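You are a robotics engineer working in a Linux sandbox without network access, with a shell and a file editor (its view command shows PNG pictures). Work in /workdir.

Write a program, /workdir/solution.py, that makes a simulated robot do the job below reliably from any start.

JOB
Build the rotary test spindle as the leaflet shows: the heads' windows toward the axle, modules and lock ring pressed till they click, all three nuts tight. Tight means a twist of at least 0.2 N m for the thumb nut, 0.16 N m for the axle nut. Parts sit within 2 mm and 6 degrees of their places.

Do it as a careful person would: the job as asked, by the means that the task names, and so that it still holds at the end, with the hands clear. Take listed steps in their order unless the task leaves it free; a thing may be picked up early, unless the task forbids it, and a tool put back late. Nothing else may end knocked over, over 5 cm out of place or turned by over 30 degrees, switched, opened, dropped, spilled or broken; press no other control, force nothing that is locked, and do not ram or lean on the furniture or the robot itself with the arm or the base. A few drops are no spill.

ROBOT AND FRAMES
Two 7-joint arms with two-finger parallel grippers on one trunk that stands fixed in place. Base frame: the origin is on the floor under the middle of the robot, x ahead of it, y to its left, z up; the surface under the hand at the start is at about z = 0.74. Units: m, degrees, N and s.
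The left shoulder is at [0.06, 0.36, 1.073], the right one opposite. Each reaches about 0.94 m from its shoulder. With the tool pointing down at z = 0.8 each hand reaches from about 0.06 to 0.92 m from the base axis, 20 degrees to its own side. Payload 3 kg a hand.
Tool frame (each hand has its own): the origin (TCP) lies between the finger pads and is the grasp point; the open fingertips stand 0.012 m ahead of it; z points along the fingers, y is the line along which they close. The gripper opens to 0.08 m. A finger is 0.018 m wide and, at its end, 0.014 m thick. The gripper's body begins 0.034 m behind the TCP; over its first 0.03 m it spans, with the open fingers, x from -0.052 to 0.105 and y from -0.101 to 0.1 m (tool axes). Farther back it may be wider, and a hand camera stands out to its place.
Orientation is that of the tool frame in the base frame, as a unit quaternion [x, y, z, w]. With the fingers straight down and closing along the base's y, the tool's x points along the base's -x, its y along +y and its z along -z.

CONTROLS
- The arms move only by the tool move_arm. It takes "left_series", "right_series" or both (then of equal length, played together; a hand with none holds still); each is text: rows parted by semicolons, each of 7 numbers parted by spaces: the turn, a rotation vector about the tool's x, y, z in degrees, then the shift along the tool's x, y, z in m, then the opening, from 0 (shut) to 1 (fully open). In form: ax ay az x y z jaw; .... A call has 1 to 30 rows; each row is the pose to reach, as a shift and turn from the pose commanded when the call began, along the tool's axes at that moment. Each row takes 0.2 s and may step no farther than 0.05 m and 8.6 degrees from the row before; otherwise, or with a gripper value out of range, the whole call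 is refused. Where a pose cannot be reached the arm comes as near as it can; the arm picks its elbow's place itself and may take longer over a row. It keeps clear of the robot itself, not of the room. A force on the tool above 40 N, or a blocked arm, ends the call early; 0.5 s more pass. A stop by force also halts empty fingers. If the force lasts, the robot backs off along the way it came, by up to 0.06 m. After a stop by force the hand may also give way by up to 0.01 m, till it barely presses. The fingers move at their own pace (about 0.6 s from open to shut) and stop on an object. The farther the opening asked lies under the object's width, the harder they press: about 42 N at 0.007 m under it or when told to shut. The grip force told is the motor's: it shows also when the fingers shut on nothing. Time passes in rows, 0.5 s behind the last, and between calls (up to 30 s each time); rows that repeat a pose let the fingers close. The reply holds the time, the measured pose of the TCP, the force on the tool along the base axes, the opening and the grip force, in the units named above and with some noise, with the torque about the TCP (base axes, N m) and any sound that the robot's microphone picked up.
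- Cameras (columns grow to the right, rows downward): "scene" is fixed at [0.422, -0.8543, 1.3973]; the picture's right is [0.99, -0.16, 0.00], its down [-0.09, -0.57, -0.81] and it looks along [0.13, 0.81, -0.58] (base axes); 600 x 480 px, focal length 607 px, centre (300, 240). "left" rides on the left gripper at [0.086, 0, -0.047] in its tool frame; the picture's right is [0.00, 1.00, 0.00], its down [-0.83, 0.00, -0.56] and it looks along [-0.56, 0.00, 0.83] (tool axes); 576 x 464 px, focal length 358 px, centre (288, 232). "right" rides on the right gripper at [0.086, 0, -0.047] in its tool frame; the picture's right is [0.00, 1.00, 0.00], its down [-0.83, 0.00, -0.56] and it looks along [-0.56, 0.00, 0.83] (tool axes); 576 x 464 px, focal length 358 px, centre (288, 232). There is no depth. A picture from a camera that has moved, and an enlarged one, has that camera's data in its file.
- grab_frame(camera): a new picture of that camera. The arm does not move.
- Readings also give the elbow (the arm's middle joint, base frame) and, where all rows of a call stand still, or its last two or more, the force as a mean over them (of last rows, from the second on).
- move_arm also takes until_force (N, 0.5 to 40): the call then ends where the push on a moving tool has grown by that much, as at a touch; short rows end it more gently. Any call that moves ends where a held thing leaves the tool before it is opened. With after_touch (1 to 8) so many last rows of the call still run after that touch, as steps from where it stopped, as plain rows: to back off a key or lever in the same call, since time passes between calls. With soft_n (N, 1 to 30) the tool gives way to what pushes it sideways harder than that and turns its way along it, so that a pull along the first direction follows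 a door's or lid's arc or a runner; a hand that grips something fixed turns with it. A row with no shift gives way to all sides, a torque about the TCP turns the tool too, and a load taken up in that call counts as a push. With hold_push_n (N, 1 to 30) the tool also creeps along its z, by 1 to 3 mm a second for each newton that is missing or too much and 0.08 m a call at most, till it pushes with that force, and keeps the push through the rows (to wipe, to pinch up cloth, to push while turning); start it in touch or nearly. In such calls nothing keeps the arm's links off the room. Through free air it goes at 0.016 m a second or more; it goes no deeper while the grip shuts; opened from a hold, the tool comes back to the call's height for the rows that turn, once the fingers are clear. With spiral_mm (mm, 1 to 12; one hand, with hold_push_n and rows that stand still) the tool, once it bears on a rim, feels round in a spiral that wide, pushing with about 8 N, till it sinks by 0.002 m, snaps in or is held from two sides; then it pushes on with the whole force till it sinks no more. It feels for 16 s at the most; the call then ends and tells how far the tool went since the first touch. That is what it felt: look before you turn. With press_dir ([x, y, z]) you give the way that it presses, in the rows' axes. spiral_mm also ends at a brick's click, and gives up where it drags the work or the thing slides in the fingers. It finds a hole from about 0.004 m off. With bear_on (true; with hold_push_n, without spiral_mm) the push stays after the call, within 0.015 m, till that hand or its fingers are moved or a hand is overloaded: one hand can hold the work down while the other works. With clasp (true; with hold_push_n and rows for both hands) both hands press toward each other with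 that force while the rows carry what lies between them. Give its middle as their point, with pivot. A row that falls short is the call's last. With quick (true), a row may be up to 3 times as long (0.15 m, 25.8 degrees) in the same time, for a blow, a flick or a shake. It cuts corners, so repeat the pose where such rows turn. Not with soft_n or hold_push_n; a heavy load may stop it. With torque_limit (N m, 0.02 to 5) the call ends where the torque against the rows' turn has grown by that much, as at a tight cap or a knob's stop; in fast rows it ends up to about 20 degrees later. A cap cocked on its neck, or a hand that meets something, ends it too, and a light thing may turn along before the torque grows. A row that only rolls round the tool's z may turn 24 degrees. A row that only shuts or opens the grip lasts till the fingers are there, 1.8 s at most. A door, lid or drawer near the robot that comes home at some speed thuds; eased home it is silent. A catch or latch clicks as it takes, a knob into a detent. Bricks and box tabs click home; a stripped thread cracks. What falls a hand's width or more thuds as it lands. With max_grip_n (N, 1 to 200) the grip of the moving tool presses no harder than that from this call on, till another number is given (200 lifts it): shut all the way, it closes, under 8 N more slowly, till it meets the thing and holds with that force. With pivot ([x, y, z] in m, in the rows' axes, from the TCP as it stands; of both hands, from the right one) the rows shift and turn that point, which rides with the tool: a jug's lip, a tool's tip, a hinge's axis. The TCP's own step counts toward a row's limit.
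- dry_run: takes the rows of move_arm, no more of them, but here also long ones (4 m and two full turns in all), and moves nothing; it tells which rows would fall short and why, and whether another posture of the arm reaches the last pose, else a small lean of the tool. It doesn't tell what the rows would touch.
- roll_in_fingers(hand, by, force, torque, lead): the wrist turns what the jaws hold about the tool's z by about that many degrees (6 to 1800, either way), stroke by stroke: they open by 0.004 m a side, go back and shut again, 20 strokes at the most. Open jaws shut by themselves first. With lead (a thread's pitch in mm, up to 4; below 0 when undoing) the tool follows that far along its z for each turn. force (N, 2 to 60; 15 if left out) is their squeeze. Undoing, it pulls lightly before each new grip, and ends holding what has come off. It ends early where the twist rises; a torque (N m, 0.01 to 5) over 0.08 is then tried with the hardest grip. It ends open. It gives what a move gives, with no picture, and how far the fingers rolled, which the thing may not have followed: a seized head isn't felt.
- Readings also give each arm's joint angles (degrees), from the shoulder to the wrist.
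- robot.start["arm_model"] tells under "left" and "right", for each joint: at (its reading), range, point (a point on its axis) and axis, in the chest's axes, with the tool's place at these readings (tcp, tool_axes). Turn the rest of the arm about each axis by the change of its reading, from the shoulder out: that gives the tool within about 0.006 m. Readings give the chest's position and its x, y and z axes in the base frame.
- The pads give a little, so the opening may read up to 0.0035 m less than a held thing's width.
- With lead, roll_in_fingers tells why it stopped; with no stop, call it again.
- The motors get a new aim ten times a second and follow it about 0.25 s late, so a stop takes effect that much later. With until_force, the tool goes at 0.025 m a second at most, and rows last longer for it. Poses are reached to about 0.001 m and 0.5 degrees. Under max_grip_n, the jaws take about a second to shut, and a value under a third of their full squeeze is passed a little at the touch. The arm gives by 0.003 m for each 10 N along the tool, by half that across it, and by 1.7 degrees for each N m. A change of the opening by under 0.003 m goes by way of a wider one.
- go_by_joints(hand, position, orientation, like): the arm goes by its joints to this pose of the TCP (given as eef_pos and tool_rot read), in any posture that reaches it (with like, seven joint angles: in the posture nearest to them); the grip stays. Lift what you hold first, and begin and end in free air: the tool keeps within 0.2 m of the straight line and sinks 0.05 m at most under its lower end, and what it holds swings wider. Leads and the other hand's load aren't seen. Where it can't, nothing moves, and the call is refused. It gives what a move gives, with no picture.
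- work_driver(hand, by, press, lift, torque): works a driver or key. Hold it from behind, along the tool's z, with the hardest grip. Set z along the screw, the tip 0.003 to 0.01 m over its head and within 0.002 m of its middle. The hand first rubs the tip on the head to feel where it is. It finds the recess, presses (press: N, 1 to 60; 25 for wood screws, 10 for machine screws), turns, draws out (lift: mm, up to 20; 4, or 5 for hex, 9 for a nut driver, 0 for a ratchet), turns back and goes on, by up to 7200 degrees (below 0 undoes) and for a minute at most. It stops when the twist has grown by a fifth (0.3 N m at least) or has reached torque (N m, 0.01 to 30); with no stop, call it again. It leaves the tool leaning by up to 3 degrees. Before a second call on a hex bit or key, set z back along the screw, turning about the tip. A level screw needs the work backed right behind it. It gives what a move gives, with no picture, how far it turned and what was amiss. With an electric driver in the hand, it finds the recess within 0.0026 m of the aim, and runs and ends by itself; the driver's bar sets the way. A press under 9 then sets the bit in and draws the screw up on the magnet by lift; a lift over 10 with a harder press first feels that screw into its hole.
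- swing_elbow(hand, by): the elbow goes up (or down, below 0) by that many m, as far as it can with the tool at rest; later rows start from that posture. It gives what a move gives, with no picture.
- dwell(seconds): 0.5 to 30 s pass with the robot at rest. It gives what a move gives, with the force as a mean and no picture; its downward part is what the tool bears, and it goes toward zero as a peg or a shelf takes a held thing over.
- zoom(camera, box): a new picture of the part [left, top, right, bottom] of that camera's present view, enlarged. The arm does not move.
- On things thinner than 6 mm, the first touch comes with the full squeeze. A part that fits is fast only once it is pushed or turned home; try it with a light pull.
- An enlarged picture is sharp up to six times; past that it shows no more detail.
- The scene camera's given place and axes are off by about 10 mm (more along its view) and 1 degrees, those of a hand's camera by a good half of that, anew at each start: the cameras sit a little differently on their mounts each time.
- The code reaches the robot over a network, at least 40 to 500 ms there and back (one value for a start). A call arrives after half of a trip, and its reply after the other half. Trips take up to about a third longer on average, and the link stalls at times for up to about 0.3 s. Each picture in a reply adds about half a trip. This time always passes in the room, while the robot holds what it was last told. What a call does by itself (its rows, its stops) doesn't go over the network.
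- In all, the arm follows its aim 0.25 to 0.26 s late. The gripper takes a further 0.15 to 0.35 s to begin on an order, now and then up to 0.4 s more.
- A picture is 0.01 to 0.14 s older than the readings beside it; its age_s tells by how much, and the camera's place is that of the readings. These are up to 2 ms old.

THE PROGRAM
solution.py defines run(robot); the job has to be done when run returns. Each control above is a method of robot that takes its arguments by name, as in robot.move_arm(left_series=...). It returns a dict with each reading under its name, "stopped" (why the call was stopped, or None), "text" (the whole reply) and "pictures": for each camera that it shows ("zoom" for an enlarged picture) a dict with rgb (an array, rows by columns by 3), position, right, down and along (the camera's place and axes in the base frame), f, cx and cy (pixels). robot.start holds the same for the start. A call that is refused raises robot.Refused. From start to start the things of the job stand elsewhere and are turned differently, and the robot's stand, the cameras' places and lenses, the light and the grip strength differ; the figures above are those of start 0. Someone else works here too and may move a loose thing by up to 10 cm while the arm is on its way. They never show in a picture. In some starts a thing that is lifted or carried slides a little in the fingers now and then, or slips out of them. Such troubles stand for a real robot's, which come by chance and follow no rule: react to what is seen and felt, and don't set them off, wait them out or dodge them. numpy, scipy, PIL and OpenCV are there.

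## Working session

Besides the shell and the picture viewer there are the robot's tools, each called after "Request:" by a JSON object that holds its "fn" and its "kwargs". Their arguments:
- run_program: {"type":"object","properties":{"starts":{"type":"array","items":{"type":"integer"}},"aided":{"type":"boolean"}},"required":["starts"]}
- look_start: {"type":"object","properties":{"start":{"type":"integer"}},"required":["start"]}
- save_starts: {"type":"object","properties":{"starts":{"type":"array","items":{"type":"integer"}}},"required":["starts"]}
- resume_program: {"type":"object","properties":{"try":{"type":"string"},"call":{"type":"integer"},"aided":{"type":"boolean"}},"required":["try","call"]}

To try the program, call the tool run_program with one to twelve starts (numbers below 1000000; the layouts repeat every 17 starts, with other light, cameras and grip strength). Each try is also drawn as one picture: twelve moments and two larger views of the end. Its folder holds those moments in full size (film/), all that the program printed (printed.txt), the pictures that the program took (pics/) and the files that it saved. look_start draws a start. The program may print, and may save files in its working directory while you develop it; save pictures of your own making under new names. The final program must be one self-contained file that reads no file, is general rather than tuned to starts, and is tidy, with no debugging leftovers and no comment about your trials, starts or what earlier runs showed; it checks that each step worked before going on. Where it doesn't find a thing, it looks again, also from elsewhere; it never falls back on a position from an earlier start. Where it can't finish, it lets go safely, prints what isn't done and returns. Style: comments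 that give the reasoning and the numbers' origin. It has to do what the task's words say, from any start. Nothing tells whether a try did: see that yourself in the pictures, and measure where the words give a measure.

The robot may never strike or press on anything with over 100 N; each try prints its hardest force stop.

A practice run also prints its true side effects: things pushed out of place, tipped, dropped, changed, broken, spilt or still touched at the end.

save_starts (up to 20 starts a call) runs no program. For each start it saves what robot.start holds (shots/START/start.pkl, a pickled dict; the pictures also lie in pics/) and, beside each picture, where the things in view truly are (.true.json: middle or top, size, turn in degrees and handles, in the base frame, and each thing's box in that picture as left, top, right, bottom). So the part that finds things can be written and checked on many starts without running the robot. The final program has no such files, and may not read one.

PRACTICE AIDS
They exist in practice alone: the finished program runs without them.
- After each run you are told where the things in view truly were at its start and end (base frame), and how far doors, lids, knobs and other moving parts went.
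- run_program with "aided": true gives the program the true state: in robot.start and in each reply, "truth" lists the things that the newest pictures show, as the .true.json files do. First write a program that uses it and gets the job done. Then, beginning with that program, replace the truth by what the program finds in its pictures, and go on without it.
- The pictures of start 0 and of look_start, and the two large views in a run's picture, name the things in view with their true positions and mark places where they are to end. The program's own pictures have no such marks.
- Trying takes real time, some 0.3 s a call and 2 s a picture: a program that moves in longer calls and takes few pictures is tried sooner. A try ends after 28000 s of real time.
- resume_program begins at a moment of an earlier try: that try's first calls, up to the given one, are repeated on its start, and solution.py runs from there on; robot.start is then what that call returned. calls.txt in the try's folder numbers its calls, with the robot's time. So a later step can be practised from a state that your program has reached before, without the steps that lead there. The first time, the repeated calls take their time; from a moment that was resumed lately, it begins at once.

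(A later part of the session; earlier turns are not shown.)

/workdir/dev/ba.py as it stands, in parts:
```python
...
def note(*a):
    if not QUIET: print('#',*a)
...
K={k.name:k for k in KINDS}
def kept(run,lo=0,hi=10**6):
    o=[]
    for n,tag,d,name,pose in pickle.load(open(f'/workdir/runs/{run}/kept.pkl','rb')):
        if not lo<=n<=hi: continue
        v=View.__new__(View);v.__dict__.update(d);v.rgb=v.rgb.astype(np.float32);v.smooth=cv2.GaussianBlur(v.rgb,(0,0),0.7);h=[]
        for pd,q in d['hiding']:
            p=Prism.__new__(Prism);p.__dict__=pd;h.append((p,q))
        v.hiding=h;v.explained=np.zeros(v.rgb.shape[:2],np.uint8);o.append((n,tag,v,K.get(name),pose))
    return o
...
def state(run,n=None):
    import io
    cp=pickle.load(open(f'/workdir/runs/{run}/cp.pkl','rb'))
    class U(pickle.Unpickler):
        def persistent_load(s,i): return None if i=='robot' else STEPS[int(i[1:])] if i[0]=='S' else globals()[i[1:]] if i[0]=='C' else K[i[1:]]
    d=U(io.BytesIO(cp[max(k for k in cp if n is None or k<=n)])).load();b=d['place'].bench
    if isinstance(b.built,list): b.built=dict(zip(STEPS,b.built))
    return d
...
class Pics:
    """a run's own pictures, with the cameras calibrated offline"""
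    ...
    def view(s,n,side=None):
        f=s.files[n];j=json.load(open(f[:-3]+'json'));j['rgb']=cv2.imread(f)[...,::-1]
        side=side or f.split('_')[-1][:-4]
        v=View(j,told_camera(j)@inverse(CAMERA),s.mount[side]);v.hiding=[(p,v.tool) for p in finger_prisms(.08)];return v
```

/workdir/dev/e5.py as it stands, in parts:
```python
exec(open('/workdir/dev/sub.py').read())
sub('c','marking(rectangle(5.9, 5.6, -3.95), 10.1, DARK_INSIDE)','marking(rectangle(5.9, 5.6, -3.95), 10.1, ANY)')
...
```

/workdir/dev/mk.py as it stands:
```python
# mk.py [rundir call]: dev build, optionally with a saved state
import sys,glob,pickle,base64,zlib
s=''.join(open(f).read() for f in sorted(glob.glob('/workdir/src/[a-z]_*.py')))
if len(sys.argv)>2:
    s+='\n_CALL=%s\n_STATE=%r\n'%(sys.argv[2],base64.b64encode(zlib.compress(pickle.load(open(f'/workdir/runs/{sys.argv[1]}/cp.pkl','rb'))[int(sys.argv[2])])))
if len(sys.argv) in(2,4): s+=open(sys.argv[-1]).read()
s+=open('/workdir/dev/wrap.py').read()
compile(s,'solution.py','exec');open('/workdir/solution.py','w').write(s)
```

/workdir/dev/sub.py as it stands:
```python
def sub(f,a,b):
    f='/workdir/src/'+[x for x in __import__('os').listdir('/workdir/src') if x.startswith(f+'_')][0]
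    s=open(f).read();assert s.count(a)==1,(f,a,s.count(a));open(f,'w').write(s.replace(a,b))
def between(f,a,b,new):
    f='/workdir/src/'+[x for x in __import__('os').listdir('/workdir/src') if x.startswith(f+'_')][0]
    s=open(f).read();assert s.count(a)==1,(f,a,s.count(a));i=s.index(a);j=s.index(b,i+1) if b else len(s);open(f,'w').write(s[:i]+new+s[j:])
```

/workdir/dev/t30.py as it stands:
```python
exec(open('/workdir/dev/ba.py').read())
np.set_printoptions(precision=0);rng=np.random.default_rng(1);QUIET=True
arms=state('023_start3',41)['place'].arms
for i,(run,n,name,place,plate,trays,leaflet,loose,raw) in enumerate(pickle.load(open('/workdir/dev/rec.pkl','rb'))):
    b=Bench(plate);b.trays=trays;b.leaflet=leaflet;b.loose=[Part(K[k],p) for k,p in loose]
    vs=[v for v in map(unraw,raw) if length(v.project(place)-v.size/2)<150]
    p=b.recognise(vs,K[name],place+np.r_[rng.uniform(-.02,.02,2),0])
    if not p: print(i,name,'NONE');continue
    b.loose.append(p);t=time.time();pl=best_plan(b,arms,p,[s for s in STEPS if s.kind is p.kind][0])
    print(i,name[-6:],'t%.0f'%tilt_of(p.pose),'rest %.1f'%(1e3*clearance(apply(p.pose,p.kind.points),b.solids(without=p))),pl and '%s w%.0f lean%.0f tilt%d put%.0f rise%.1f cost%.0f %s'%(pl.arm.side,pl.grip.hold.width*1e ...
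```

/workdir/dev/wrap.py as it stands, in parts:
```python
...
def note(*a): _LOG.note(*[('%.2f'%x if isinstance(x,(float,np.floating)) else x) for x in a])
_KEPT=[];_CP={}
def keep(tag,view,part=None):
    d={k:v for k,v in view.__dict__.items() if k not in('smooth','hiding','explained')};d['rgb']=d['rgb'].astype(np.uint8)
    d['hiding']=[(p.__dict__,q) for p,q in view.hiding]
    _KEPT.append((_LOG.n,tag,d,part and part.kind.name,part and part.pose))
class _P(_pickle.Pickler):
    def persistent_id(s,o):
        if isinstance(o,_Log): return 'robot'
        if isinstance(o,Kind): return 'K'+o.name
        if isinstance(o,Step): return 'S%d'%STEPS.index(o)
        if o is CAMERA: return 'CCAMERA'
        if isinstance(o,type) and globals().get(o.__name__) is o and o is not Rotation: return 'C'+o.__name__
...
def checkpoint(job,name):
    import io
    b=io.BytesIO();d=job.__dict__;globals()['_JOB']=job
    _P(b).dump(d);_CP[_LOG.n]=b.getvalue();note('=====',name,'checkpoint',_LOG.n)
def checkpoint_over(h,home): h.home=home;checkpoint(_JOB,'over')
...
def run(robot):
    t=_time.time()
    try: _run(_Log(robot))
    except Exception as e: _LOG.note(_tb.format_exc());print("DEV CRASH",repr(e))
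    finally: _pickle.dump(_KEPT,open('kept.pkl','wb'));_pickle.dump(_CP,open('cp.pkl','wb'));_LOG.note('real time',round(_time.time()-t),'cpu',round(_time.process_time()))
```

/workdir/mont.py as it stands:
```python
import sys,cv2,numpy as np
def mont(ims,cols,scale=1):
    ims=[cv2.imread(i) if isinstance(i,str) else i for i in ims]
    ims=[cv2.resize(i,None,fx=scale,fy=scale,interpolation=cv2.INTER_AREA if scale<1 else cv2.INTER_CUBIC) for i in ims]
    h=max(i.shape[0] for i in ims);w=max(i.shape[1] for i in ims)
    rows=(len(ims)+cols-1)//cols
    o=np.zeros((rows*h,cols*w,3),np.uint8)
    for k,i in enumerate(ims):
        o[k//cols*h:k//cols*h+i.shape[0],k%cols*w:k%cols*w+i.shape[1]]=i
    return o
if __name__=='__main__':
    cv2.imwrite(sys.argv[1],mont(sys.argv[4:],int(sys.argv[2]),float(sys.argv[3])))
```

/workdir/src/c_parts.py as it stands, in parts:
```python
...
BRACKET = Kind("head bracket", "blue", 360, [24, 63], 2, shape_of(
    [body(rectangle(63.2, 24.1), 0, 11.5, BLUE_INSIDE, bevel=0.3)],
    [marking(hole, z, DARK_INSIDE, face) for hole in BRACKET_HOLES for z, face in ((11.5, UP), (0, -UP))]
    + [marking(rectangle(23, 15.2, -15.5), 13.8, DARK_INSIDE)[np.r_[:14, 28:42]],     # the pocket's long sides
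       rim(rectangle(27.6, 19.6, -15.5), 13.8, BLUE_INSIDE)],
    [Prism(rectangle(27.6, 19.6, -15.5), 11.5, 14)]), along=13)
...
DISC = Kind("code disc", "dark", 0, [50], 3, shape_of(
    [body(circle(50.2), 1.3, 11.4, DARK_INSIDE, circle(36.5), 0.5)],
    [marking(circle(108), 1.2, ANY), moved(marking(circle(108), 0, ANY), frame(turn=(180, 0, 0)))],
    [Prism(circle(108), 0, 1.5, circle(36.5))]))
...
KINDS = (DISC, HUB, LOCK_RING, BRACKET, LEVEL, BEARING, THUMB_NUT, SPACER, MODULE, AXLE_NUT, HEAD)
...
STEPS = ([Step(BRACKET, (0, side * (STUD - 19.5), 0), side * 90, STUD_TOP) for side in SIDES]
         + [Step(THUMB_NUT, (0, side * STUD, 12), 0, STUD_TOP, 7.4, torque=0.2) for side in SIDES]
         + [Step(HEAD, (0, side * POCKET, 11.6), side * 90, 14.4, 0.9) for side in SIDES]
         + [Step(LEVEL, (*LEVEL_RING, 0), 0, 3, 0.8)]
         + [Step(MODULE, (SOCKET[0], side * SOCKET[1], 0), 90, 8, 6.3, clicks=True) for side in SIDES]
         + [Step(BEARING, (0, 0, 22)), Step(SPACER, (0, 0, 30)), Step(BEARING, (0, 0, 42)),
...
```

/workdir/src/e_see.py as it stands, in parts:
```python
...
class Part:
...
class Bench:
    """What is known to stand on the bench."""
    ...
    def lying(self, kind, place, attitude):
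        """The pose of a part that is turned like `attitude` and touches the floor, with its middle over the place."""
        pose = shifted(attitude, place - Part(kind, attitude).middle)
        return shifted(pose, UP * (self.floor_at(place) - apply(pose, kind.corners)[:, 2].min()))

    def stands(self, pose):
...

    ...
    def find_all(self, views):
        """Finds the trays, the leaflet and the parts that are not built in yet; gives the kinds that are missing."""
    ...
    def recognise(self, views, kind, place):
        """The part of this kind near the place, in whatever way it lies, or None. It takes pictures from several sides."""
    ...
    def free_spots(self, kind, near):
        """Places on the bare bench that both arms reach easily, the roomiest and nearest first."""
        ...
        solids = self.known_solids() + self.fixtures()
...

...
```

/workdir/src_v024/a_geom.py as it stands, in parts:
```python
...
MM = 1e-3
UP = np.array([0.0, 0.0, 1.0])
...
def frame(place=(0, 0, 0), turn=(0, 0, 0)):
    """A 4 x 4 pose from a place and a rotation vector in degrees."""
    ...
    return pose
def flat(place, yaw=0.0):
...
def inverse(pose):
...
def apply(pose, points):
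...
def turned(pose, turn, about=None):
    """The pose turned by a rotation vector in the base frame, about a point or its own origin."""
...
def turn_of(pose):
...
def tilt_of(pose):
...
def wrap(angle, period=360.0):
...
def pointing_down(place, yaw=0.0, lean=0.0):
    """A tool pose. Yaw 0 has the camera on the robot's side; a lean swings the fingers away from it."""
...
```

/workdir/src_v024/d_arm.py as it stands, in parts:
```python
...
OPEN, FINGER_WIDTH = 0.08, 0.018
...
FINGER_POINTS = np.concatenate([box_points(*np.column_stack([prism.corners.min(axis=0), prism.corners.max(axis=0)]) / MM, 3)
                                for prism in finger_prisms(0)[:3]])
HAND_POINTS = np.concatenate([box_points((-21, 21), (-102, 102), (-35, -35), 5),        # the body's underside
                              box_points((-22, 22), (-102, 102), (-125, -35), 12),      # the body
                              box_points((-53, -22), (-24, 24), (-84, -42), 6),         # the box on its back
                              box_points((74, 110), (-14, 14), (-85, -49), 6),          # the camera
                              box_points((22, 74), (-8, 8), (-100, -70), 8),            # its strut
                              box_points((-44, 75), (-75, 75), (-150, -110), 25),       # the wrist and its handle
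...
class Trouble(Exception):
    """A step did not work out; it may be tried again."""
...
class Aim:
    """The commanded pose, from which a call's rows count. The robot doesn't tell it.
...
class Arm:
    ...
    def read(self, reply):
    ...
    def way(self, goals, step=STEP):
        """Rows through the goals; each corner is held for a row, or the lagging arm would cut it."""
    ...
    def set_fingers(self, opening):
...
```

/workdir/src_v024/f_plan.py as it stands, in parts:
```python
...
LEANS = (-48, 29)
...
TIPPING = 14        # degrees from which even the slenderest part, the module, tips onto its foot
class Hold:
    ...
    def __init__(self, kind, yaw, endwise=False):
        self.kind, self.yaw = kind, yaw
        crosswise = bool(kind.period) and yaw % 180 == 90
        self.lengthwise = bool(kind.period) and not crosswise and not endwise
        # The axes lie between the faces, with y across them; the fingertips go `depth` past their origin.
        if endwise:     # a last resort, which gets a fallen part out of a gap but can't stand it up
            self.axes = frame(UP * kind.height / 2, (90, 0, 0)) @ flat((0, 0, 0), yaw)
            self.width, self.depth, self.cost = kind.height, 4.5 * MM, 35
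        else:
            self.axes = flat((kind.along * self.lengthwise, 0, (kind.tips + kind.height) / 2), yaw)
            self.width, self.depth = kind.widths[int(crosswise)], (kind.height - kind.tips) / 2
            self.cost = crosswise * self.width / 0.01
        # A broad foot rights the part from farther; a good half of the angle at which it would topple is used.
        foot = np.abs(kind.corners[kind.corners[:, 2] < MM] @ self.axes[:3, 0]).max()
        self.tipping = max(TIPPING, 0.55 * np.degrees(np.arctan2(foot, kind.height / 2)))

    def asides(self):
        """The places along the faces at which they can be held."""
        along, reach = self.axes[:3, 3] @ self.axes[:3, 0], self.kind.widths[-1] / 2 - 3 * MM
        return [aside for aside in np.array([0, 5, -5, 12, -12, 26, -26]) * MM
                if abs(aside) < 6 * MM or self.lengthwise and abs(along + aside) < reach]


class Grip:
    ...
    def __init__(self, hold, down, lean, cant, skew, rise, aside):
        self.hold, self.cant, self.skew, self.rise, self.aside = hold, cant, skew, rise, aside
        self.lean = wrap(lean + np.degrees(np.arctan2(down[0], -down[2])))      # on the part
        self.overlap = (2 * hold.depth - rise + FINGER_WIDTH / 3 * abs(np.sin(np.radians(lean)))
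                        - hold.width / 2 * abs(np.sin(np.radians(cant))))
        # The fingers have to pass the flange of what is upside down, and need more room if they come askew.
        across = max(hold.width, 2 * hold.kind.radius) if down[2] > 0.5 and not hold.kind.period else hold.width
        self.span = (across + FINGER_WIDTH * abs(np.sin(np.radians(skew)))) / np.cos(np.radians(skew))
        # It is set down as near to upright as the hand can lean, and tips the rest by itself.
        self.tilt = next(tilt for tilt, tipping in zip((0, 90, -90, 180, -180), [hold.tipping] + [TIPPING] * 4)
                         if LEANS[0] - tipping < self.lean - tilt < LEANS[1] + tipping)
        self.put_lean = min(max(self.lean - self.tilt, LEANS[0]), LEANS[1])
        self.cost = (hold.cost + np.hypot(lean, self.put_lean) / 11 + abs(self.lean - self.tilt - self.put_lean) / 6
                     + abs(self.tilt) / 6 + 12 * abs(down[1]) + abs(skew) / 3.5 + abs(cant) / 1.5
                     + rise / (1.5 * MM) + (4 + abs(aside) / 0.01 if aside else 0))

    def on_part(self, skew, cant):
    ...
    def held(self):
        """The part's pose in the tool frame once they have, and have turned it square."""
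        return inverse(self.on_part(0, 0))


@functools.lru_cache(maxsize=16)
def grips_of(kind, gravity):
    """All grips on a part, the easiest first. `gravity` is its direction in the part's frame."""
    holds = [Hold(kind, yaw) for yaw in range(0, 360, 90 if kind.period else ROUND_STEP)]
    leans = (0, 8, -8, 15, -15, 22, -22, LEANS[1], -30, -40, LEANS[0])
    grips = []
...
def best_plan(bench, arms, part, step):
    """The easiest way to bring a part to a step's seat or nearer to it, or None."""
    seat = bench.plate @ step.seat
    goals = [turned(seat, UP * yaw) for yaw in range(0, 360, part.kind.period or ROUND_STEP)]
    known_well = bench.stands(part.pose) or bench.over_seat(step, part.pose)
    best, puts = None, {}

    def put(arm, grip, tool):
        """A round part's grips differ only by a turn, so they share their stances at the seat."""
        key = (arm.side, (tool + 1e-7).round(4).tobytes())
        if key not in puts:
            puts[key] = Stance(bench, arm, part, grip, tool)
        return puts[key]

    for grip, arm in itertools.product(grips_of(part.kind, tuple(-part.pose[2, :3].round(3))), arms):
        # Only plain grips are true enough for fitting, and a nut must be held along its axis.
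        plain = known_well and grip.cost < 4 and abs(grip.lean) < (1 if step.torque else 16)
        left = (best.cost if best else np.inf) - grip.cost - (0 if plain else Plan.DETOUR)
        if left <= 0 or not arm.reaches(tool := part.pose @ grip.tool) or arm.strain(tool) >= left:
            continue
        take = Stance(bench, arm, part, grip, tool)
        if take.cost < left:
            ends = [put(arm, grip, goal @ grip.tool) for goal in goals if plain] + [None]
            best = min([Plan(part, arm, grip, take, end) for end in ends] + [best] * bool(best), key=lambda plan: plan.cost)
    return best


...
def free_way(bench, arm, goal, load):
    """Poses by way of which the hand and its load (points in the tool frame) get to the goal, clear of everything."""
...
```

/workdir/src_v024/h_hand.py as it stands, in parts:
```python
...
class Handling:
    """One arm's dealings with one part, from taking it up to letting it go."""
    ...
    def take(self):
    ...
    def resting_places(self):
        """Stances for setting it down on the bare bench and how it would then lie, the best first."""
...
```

```bash
cd /workdir && ls -la runs/024_*/cp.pkl && cat > /tmp/e.py <<'E'
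exec(open('/workdir/dev/sub.py').read())
s=open('dev/wrap.py').read()
s=s.replace("    _KEPT.append((_LOG.n,tag,d,part and part.kind.name,part and part.pose))","    with open('kept.pkl','ab') as f: _pickle.dump([(_LOG.n,tag,d,part and part.kind.name,part and part.pose)],f)")
s=s.replace("        if isinstance(o,Kind): return","        if isinstance(o,View): return 'CNOTHING'\n        if isinstance(o,Kind): return")
s=s.replace("_KEPT=[];_CP={}","NOTHING=None;_CP={}")
s=s.replace("_CP[_LOG.n]=b.getvalue();","_CP[_LOG.n]=b.getvalue();_pickle.dump(_CP,open('cp.pkl','wb'));")
s=s.replace("_pickle.dump(_KEPT,open('kept.pkl','wb'));_pickle.dump(_CP,open('cp.pkl','wb'));_LOG.note('real time',round(_time.time()-t),'cpu',round(_time.process_time()))","_LOG.note('real time',round(_time.time()-t),'cpu',round(_time.process_time()),'MB',__import__('resource').getrusage(0).ru_maxrss//1000)")
open('dev/wrap.py','w').write(s)
s=open('dev/ba.py').read()
s=s.replace("def kept(run,lo=0,hi=10**6):","def raws(run):\n    with open(f'/workdir/runs/{run}/kept.pkl','rb') as f:\n        while f.peek(1): yield from pickle.load(f)\ndef kept(run,lo=0,hi=10**6):")
s=s.replace("for n,tag,d,name,pose in pickle.load(open(f'/workdir/runs/{run}/kept.pkl','rb')):","for n,tag,d,name,pose in raws(run):")
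s+="NOTHING=None\n"
open('dev/ba.py','w').write(s)
sub('f','maxsize=16','maxsize=6')
E
python3 /tmp/e.py; rm runs/024_*/cp.pkl
cat > dev/p9.py <<'E'

_carry=Handling.carry;_DROPS=[];_RNG=[]
def _dropping(self,tool):
    if not _RNG: _RNG.append(np.random.default_rng(int(self.arm.focal*100+self.arm.pose[0,3]*1e5)))
    rng=_RNG[0];arm=self.arm
    if rng.random()<0.28 and len(_DROPS)<6 and _DROPS.count(self.step)<2 and len(_DROPS)<=STEPS.index(self.step)/3+1:
        poses=arm.way(free_way(self.bench,arm,tool,apply(self.held,self.kind.points)),0.03)[:30]
        if len(poses)>7:
            k=rng.integers(3,len(poses)-2);poses=poses[:k+3]
            steps=[inverse(arm.aim.pose)@p for p in poses]
            rows=[np.r_[turn_of(s),s[:3,3],0 if i<k else min(1,(arm.width+0.012)/OPEN)] for i,s in enumerate(steps)]
            arm.read(arm.robot.move_arm(**{arm.side+'_series':'; '.join(' '.join('%.6f'%x for x in r) for r in rows)}))
            arm.aim=Aim(arm.pose);_DROPS.append(self.step);arm.set_fingers(0)
            raise Trouble('DROP')
    _carry(self,tool)
Handling.carry=_dropping
_print=print
def print(*a,**k):
    if k or not str(a[0]).startswith('Trying'): _print(*a,**k)
E
python3 dev/mk.py dev/p9.py; cat > /tmp/a.py <<'E'
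exec(open('/workdir/dev/ba.py').read())
arms=state('023_start3',41)['place'].arms
P=Pics('024_start30');B=Bench(P.plate);B.find_all(P.first);B.loose=[p for p in B.loose if p.kind is not BRACKET]
for ns,side,pl in (((122,124,127),'left',(.75,.126,.754)),((179,181,183),'left',(.47,.12,.754))):
    p=B.recognise([P.view(n,side) for n in ns],BRACKET,np.array(pl))
    for i in range(4):
        pl=best_plan(B,arms,p,STEPS[0]);g=pl.grip
        print(p.middle,'t%.0f'%tilt_of(p.pose),pl.arm.side,'w%.0f lean%.0f tilt%d put%.0f rise%.1f aside %.0f cost%.0f %s'%(g.hold.width*1e3,g.lean,g.tilt,g.put_lean,g.rise*1e3,g.aside*1e3,pl.cost,bool(pl.put)))
        if pl.put: break
        class W: bench=B;arms=arms
        h=Handling(W,STEPS[0],pl);o=next(h.resting_places(),None)
        if not o: print('no room');break
        p=Part(BRACKET,o[1])
E
python3 /tmp/a.py
```

```text
-rw-r--r-- 1 agent agent  936305227 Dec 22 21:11 runs/024_start23/cp.pkl
-rw-r--r-- 1 agent agent 2206927838 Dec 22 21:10 runs/024_start31/cp.pkl
# missing []
# recognised head bracket [748.173 126.44  750.807] 175.96863406252984 84.96631738475662 0.9281045751633987
[0.748 0.126 0.751] t176 left w24 lean-147 tilt-90 put-48 rise0.0 aside 26 cost39 False
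no room
# recognised head bracket [469.657 120.487 746.963] 176.19018709984317 89.53436074287661 0.8431372549019608
[0.47  0.12  0.747] t176 left w24 lean-147 tilt-90 put-48 rise7.5 aside 0 cost37 False
[0.42  0.24  0.772] t90 left w24 lean-61 tilt0 put-48 rise0.0 aside 0 cost17 False
[0.42  0.24  0.747] t0 left w24 lean0 tilt0 put0 rise0.0 aside 0 cost1 True
```

```bash
cd /workdir && cat > /tmp/e.py <<'E'
exec(open('/workdir/dev/sub.py').read())
between('f','        # A broad foot rights','    def asides','''        # A broad foot rights the part from farther; a good half of the angle at which it would topple is used.
        reach = np.abs(kind.corners @ self.axes[:3, 0])
        on_foot = np.arctan2(reach[kind.corners[:, 2] < MM].max(), kind.height / 2)
        on_foot, on_end = 0.55 * np.degrees([on_foot, np.arctan2(kind.height / 2, reach.max())])
        self.tipping = {0: max(TIPPING, on_foot), 90: min(TIPPING, on_end), 180: 180}

''')
between('f','        self.tilt = next(','        self.put_lean =','''        self.tilt = next(tilt for tilt in (0, 90, -90, np.copysign(180, self.lean))
                         if LEANS[0] - hold.tipping[abs(tilt)] < self.lean - tilt < LEANS[1] + hold.tipping[abs(tilt)])
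''')
sub('f','''        return inverse(self.on_part(0, 0))
''','''        return inverse(self.on_part(0, 0))

    def sets_down(self):
        """Whether the part meets the bench before the hand does."""
        tool = pointing_down((0, 0, 0), 0, self.put_lean)
        hand = apply(tool, np.concatenate([HAND_POINTS, FINGER_POINTS]))
        return apply(tool @ self.held, self.hold.kind.corners)[:, 2].min() < hand[:, 2].min() + 1.9 * MM
''')
sub('f','        if take.cost < left:','        if take.cost < left and grip.sets_down():')
E
python3 /tmp/e.py; python3 /tmp/a.py; cat > dev/t31.py <<'E'
exec(open('/workdir/dev/ba.py').read())
W=state('023_start3',41)['place'];arms=W.arms;B=W.bench
for kind in KINDS:
  step=[s for s in STEPS if s.kind is kind][0]
  for turn in [(0,180,0),(0,90,0)]+[(90,0,0)]*bool(kind.period):
    if kind is DISC and turn[1]==90: continue
    p=Part(kind,B.lying(kind,B.free_spots(kind,np.zeros(3))[0],turned(frame(turn=turn),UP*40)));o=[];t=time.time()
    for i in range(4):
        pl=best_plan(B,arms,p,step)
        if not pl: o.append('no plan');break
        g=pl.grip
        if pl.put: o.append('OK');break
        o.append('w%.0f l%.0f t%d p%.0f r%.1f a%.0f c%.0f;'%(g.hold.width*1e3,g.lean,g.tilt,g.put_lean,g.rise*1e3,g.aside*1e3,pl.cost))
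        h=Handling(W,step,pl);q=next(h.resting_places(),None)
        if not q: o.append('no room');break
        pose=q[1]
        if not kind.period and not B.stands(pose): pose=pose@flat((0,0,0),np.degrees(np.arctan2(pose[2,1],pose[2,0])))
        p=Part(kind,pose)
    print(kind.name[-7:],turn,*o,'%.0fs'%(time.time()-t))
E
python3 dev/t31.py
```

```text
# missing []
# recognised head bracket [748.173 126.44  750.807] 175.96863406252984 84.96631738475662 0.9281045751633987
[0.748 0.126 0.751] t176 left w24 lean-176 tilt-180 put4 rise6.0 aside 0 cost45 False
[0.42  0.24  0.747] t180 left w24 lean-180 tilt-180 put0 rise1.5 aside 0 cost41 False
[0.42  0.24  0.747] t180 left w24 lean-180 tilt-180 put0 rise1.5 aside 0 cost41 False
[0.42  0.24  0.747] t180 left w24 lean-180 tilt-180 put0 rise1.5 aside 0 cost41 False
# recognised head bracket [469.657 120.487 746.963] 176.19018709984317 89.53436074287661 0.8431372549019608
[0.47  0.12  0.747] t176 left w24 lean-176 tilt-180 put4 rise3.0 aside 0 cost43 False
[0.42  0.24  0.747] t180 left w24 lean-180 tilt-180 put0 rise1.5 aside 0 cost41 False
[0.42  0.24  0.747] t180 left w24 lean-180 tilt-180 put0 rise1.5 aside 0 cost41 False
[0.42  0.24  0.747] t180 left w24 lean-180 tilt-180 put0 rise1.5 aside 0 cost41 False
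de disc (0, 180, 0) no plan 0s
dle hub (0, 180, 0) w34 l-151 t-90 p-48 r6.0 a0 c36; w34 l-61 t0 p-48 r0.0 a0 c17; OK 2s
dle hub (0, 90, 0) w34 l-61 t0 p-48 r0.0 a0 c18; OK 1s
ck ring (0, 180, 0) w48 l-180 t-180 p0 r1.5 a0 c41; w48 l-180 t-180 p0 r1.5 a0 c41; w48 l-180 t-180 p0 r1.5 a0 c41; w48 l-180 t-180 p0 r1.5 a0 c41; 1s
ck ring (0, 90, 0) w48 l-61 t0 p-48 r0.0 a0 c18; OK 1s
bracket (0, 180, 0) w24 l-180 t-180 p0 r1.5 a0 c41; w24 l-180 t-180 p0 r1.5 a0 c41; w24 l-180 t-180 p0 r1.5 a0 c41; w24 l-180 t-180 p0 r1.5 a0 c41; 0s
bracket (0, 90, 0) w24 l-61 t0 p-48 r0.0 a0 c18; OK 0s
bracket (90, 0, 0) w63 l42 t0 p29 r0.0 a0 c24; OK 0s
e level (0, 180, 0) w22 l-151 t-90 p-48 r6.0 a0 c36; w22 l-61 t0 p-48 r0.0 a0 c17; OK 1s
e level (0, 90, 0) w22 l-61 t0 p-48 r0.0 a0 c18; OK 0s
bearing (0, 180, 0) w26 l-180 t-180 p0 r1.5 a0 c41; w26 l-180 t-180 p0 r1.5 a0 c41; w26 l-180 t-180 p0 r1.5 a0 c41; w26 l-180 t-180 p0 r1.5 a0 c41; 1s
bearing (0, 90, 0) w26 l-61 t0 p-48 r0.0 a0 c18; OK 1s
umb nut (0, 180, 0) w25 l-151 t-90 p-48 r6.0 a0 c36; w25 l-61 t0 p-48 r0.0 a0 c17; OK 1s
umb nut (0, 90, 0) w25 l-61 t0 p-48 r0.0 a0 c18; OK 1s
 spacer (0, 180, 0) w16 l-151 t-90 p-48 r6.0 a0 c36; w16 l-61 t0 p-48 r1.5 a0 c19; OK 2s
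 spacer (0, 90, 0) w16 l-61 t0 p-48 r1.5 a0 c19; OK 1s
 module (0, 180, 0) w12 l-151 t-90 p-48 r6.0 a0 c37; w12 l-61 t0 p-48 r0.0 a0 c18; OK 1s
 module (0, 90, 0) w12 l-61 t0 p-48 r0.0 a0 c18; OK 0s
 module (90, 0, 0) w32 l-61 t0 p-48 r9.0 a0 c27; OK 0s
xle nut (0, 180, 0) w30 l-151 t-90 p-48 r6.0 a0 c36; w30 l-61 t0 p-48 r0.0 a0 c17; OK 2s
xle nut (0, 90, 0) w30 l-61 t0 p-48 r0.0 a0 c18; OK 1s
ad head (0, 180, 0) w12 l-151 t-90 p-48 r3.0 a5 c39; w12 l-68 t0 p-48 r0.0 a0 c19; OK 1s
ad head (0, 90, 0) w12 l-61 t0 p-48 r0.0 a0 c18; OK 0s
ad head (90, 0, 0) w20 l-75 t0 p-48 r0.0 a0 c21; OK 0s
```

```bash
cd /workdir && cat > /tmp/e.py <<'E'
exec(open('/workdir/dev/sub.py').read())
sub('f','+ abs(self.tilt) / 6 +','+ 15 * (self.tilt / 90) ** 2 +')
E
python3 /tmp/e.py; python3 /tmp/a.py | grep -v '#'; python3 dev/t31.py | grep '180'| cut -c1-150; python3 dev/t30.py
```

```text
[0.748 0.126 0.751] t176 left w24 lean-176 tilt-180 put4 rise6.0 aside 0 cost75 False
[0.42  0.24  0.747] t180 left w63 lean-151 tilt-90 put-48 rise6.0 aside 0 cost43 False
[0.42  0.24  0.752] t90 left w63 lean-61 tilt0 put-48 rise0.0 aside 0 cost24 False
[0.42  0.24  0.747] t0 left w24 lean0 tilt0 put0 rise0.0 aside 0 cost2 True
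[0.47  0.12  0.747] t176 left w63 lean-152 tilt-90 put-48 rise9.0 aside 0 cost46 False
[0.42  0.24  0.752] t90 left w63 lean-61 tilt0 put-48 rise0.0 aside 0 cost24 False
[0.42  0.24  0.747] t0 left w24 lean0 tilt0 put0 rise0.0 aside 0 cost1 True
de disc (0, 180, 0) no plan 0s
dle hub (0, 180, 0) w34 l-151 t-90 p-48 r6.0 a0 c36; w34 l-61 t0 p-48 r0.0 a0 c17; OK 2s
ck ring (0, 180, 0) w48 l-180 t-180 p0 r1.5 a0 c71; w48 l-180 t-180 p0 r1.5 a0 c71; w48 l-180 t-180 p0 r1.5 a0 c71; w48 l-180 t-180 p0 r1.5 a0 c71; 1s
bracket (0, 180, 0) w63 l-151 t-90 p-48 r6.0 a0 c43; w63 l-61 t0 p-48 r0.0 a0 c24; OK 1s
e level (0, 180, 0) w22 l-151 t-90 p-48 r6.0 a0 c36; w22 l-61 t0 p-48 r0.0 a0 c17; OK 2s
bearing (0, 180, 0) w26 l-180 t-180 p0 r1.5 a0 c71; w26 l-180 t-180 p0 r1.5 a0 c71; w26 l-180 t-180 p0 r1.5 a0 c71; w26 l-180 t-180 p0 r1.5 a0 c71; 1s
umb nut (0, 180, 0) w25 l-151 t-90 p-48 r6.0 a0 c36; w25 l-61 t0 p-48 r0.0 a0 c17; OK 1s
 spacer (0, 180, 0) w16 l-151 t-90 p-48 r6.0 a0 c36; w16 l-61 t0 p-48 r1.5 a0 c19; OK 2s
 module (0, 180, 0) w12 l-151 t-90 p-48 r6.0 a0 c37; w12 l-61 t0 p-48 r0.0 a0 c18; OK 1s
xle nut (0, 180, 0) w30 l-151 t-90 p-48 r6.0 a0 c36; w30 l-61 t0 p-48 r0.0 a0 c17; OK 2s
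ad head (0, 180, 0) w12 l-151 t-90 p-48 r3.0 a5 c39; w12 l-68 t0 p-48 r0.0 a0 c19; OK 0s
0 module t91 rest -0.1 left w32 lean-0 tilt0 put-0 rise0.0 cost45 False 3.0s
1 spacer t90 rest -0.0 right w16 lean-61 tilt0 put-48 rise1.5 cost19 False 0.1s
2 le nut t39 rest -1.1 left w30 lean-35 tilt0 put-35 rise1.5 cost20 False 1.9s
3 le hub t172 rest -0.3 right w34 lean-150 tilt-90 put-48 rise1.5 cost35 False 0.6s
4 le hub t179 rest -0.3 right w34 lean-152 tilt-90 put-48 rise6.0 cost37 False 0.8s
5 le hub t103 rest -0.5 left w34 lean-74 tilt0 put-48 rise0.0 cost20 False 0.2s
6 module t90 rest -0.6 right w12 lean-61 tilt0 put-48 rise0.0 cost18 False 0.1s
7 e disc t4 rest -0.1 right w50 lean-4 tilt0 put-4 rise0.0 cost11 False 0.3s
8 le hub t103 rest -0.6 right w34 lean-74 tilt0 put-48 rise0.0 cost20 False 0.2s
9 le hub t102 rest -0.4 right w34 lean-73 tilt0 put-48 rise0.0 cost20 False 0.2s
10 module t91 rest -0.8 left w32 lean-62 tilt0 put-48 rise9.0 cost27 False 0.1s
11 racket t14 rest 0.3 left w24 lean-4 tilt0 put-4 rise0.0 cost13 False 0.2s
12 e disc t0 rest 0.0 right w50 lean0 tilt0 put0 rise0.0 cost1 True 0.4s
13 mb nut t0 rest 0.0 left w25 lean0 tilt0 put0 rise0.0 cost1 True 0.6s
14 d head t177 rest -1.0 left w12 lean-149 tilt-90 put-48 rise4.5 cost41 False 0.1s
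15 d head t177 rest -0.9 left w12 lean-179 tilt-180 put1 rise3.0 cost73 False 0.4s
16 d head t176 rest -0.9 left w12 lean-178 tilt-180 put2 rise3.0 cost74 False 0.3s
17 d head t177 rest -0.2 left w12 lean-151 tilt-90 put-48 rise4.5 cost41 False 0.2s
18 e disc t0 rest 0.0 right w50 lean0 tilt0 put0 rise0.0 cost1 True 0.3s
19  level t0 rest 0.0 right w22 lean0 tilt0 put0 rise0.0 cost3 True 0.8s
20 racket t21 rest 1.1 left w24 lean-4 tilt0 put-4 rise9.0 cost20 False 0.2s
21 d head t0 rest -0.0 left w12 lean0 tilt0 put0 rise0.0 cost2 True 0.1s
22 d head t0 rest -0.0 right w20 lean15 tilt0 put15 rise0.0 cost16 False 0.3s
```

```bash
cd /workdir && python3 dev/mk.py dev/p9.py
```

```text
(no output)
```

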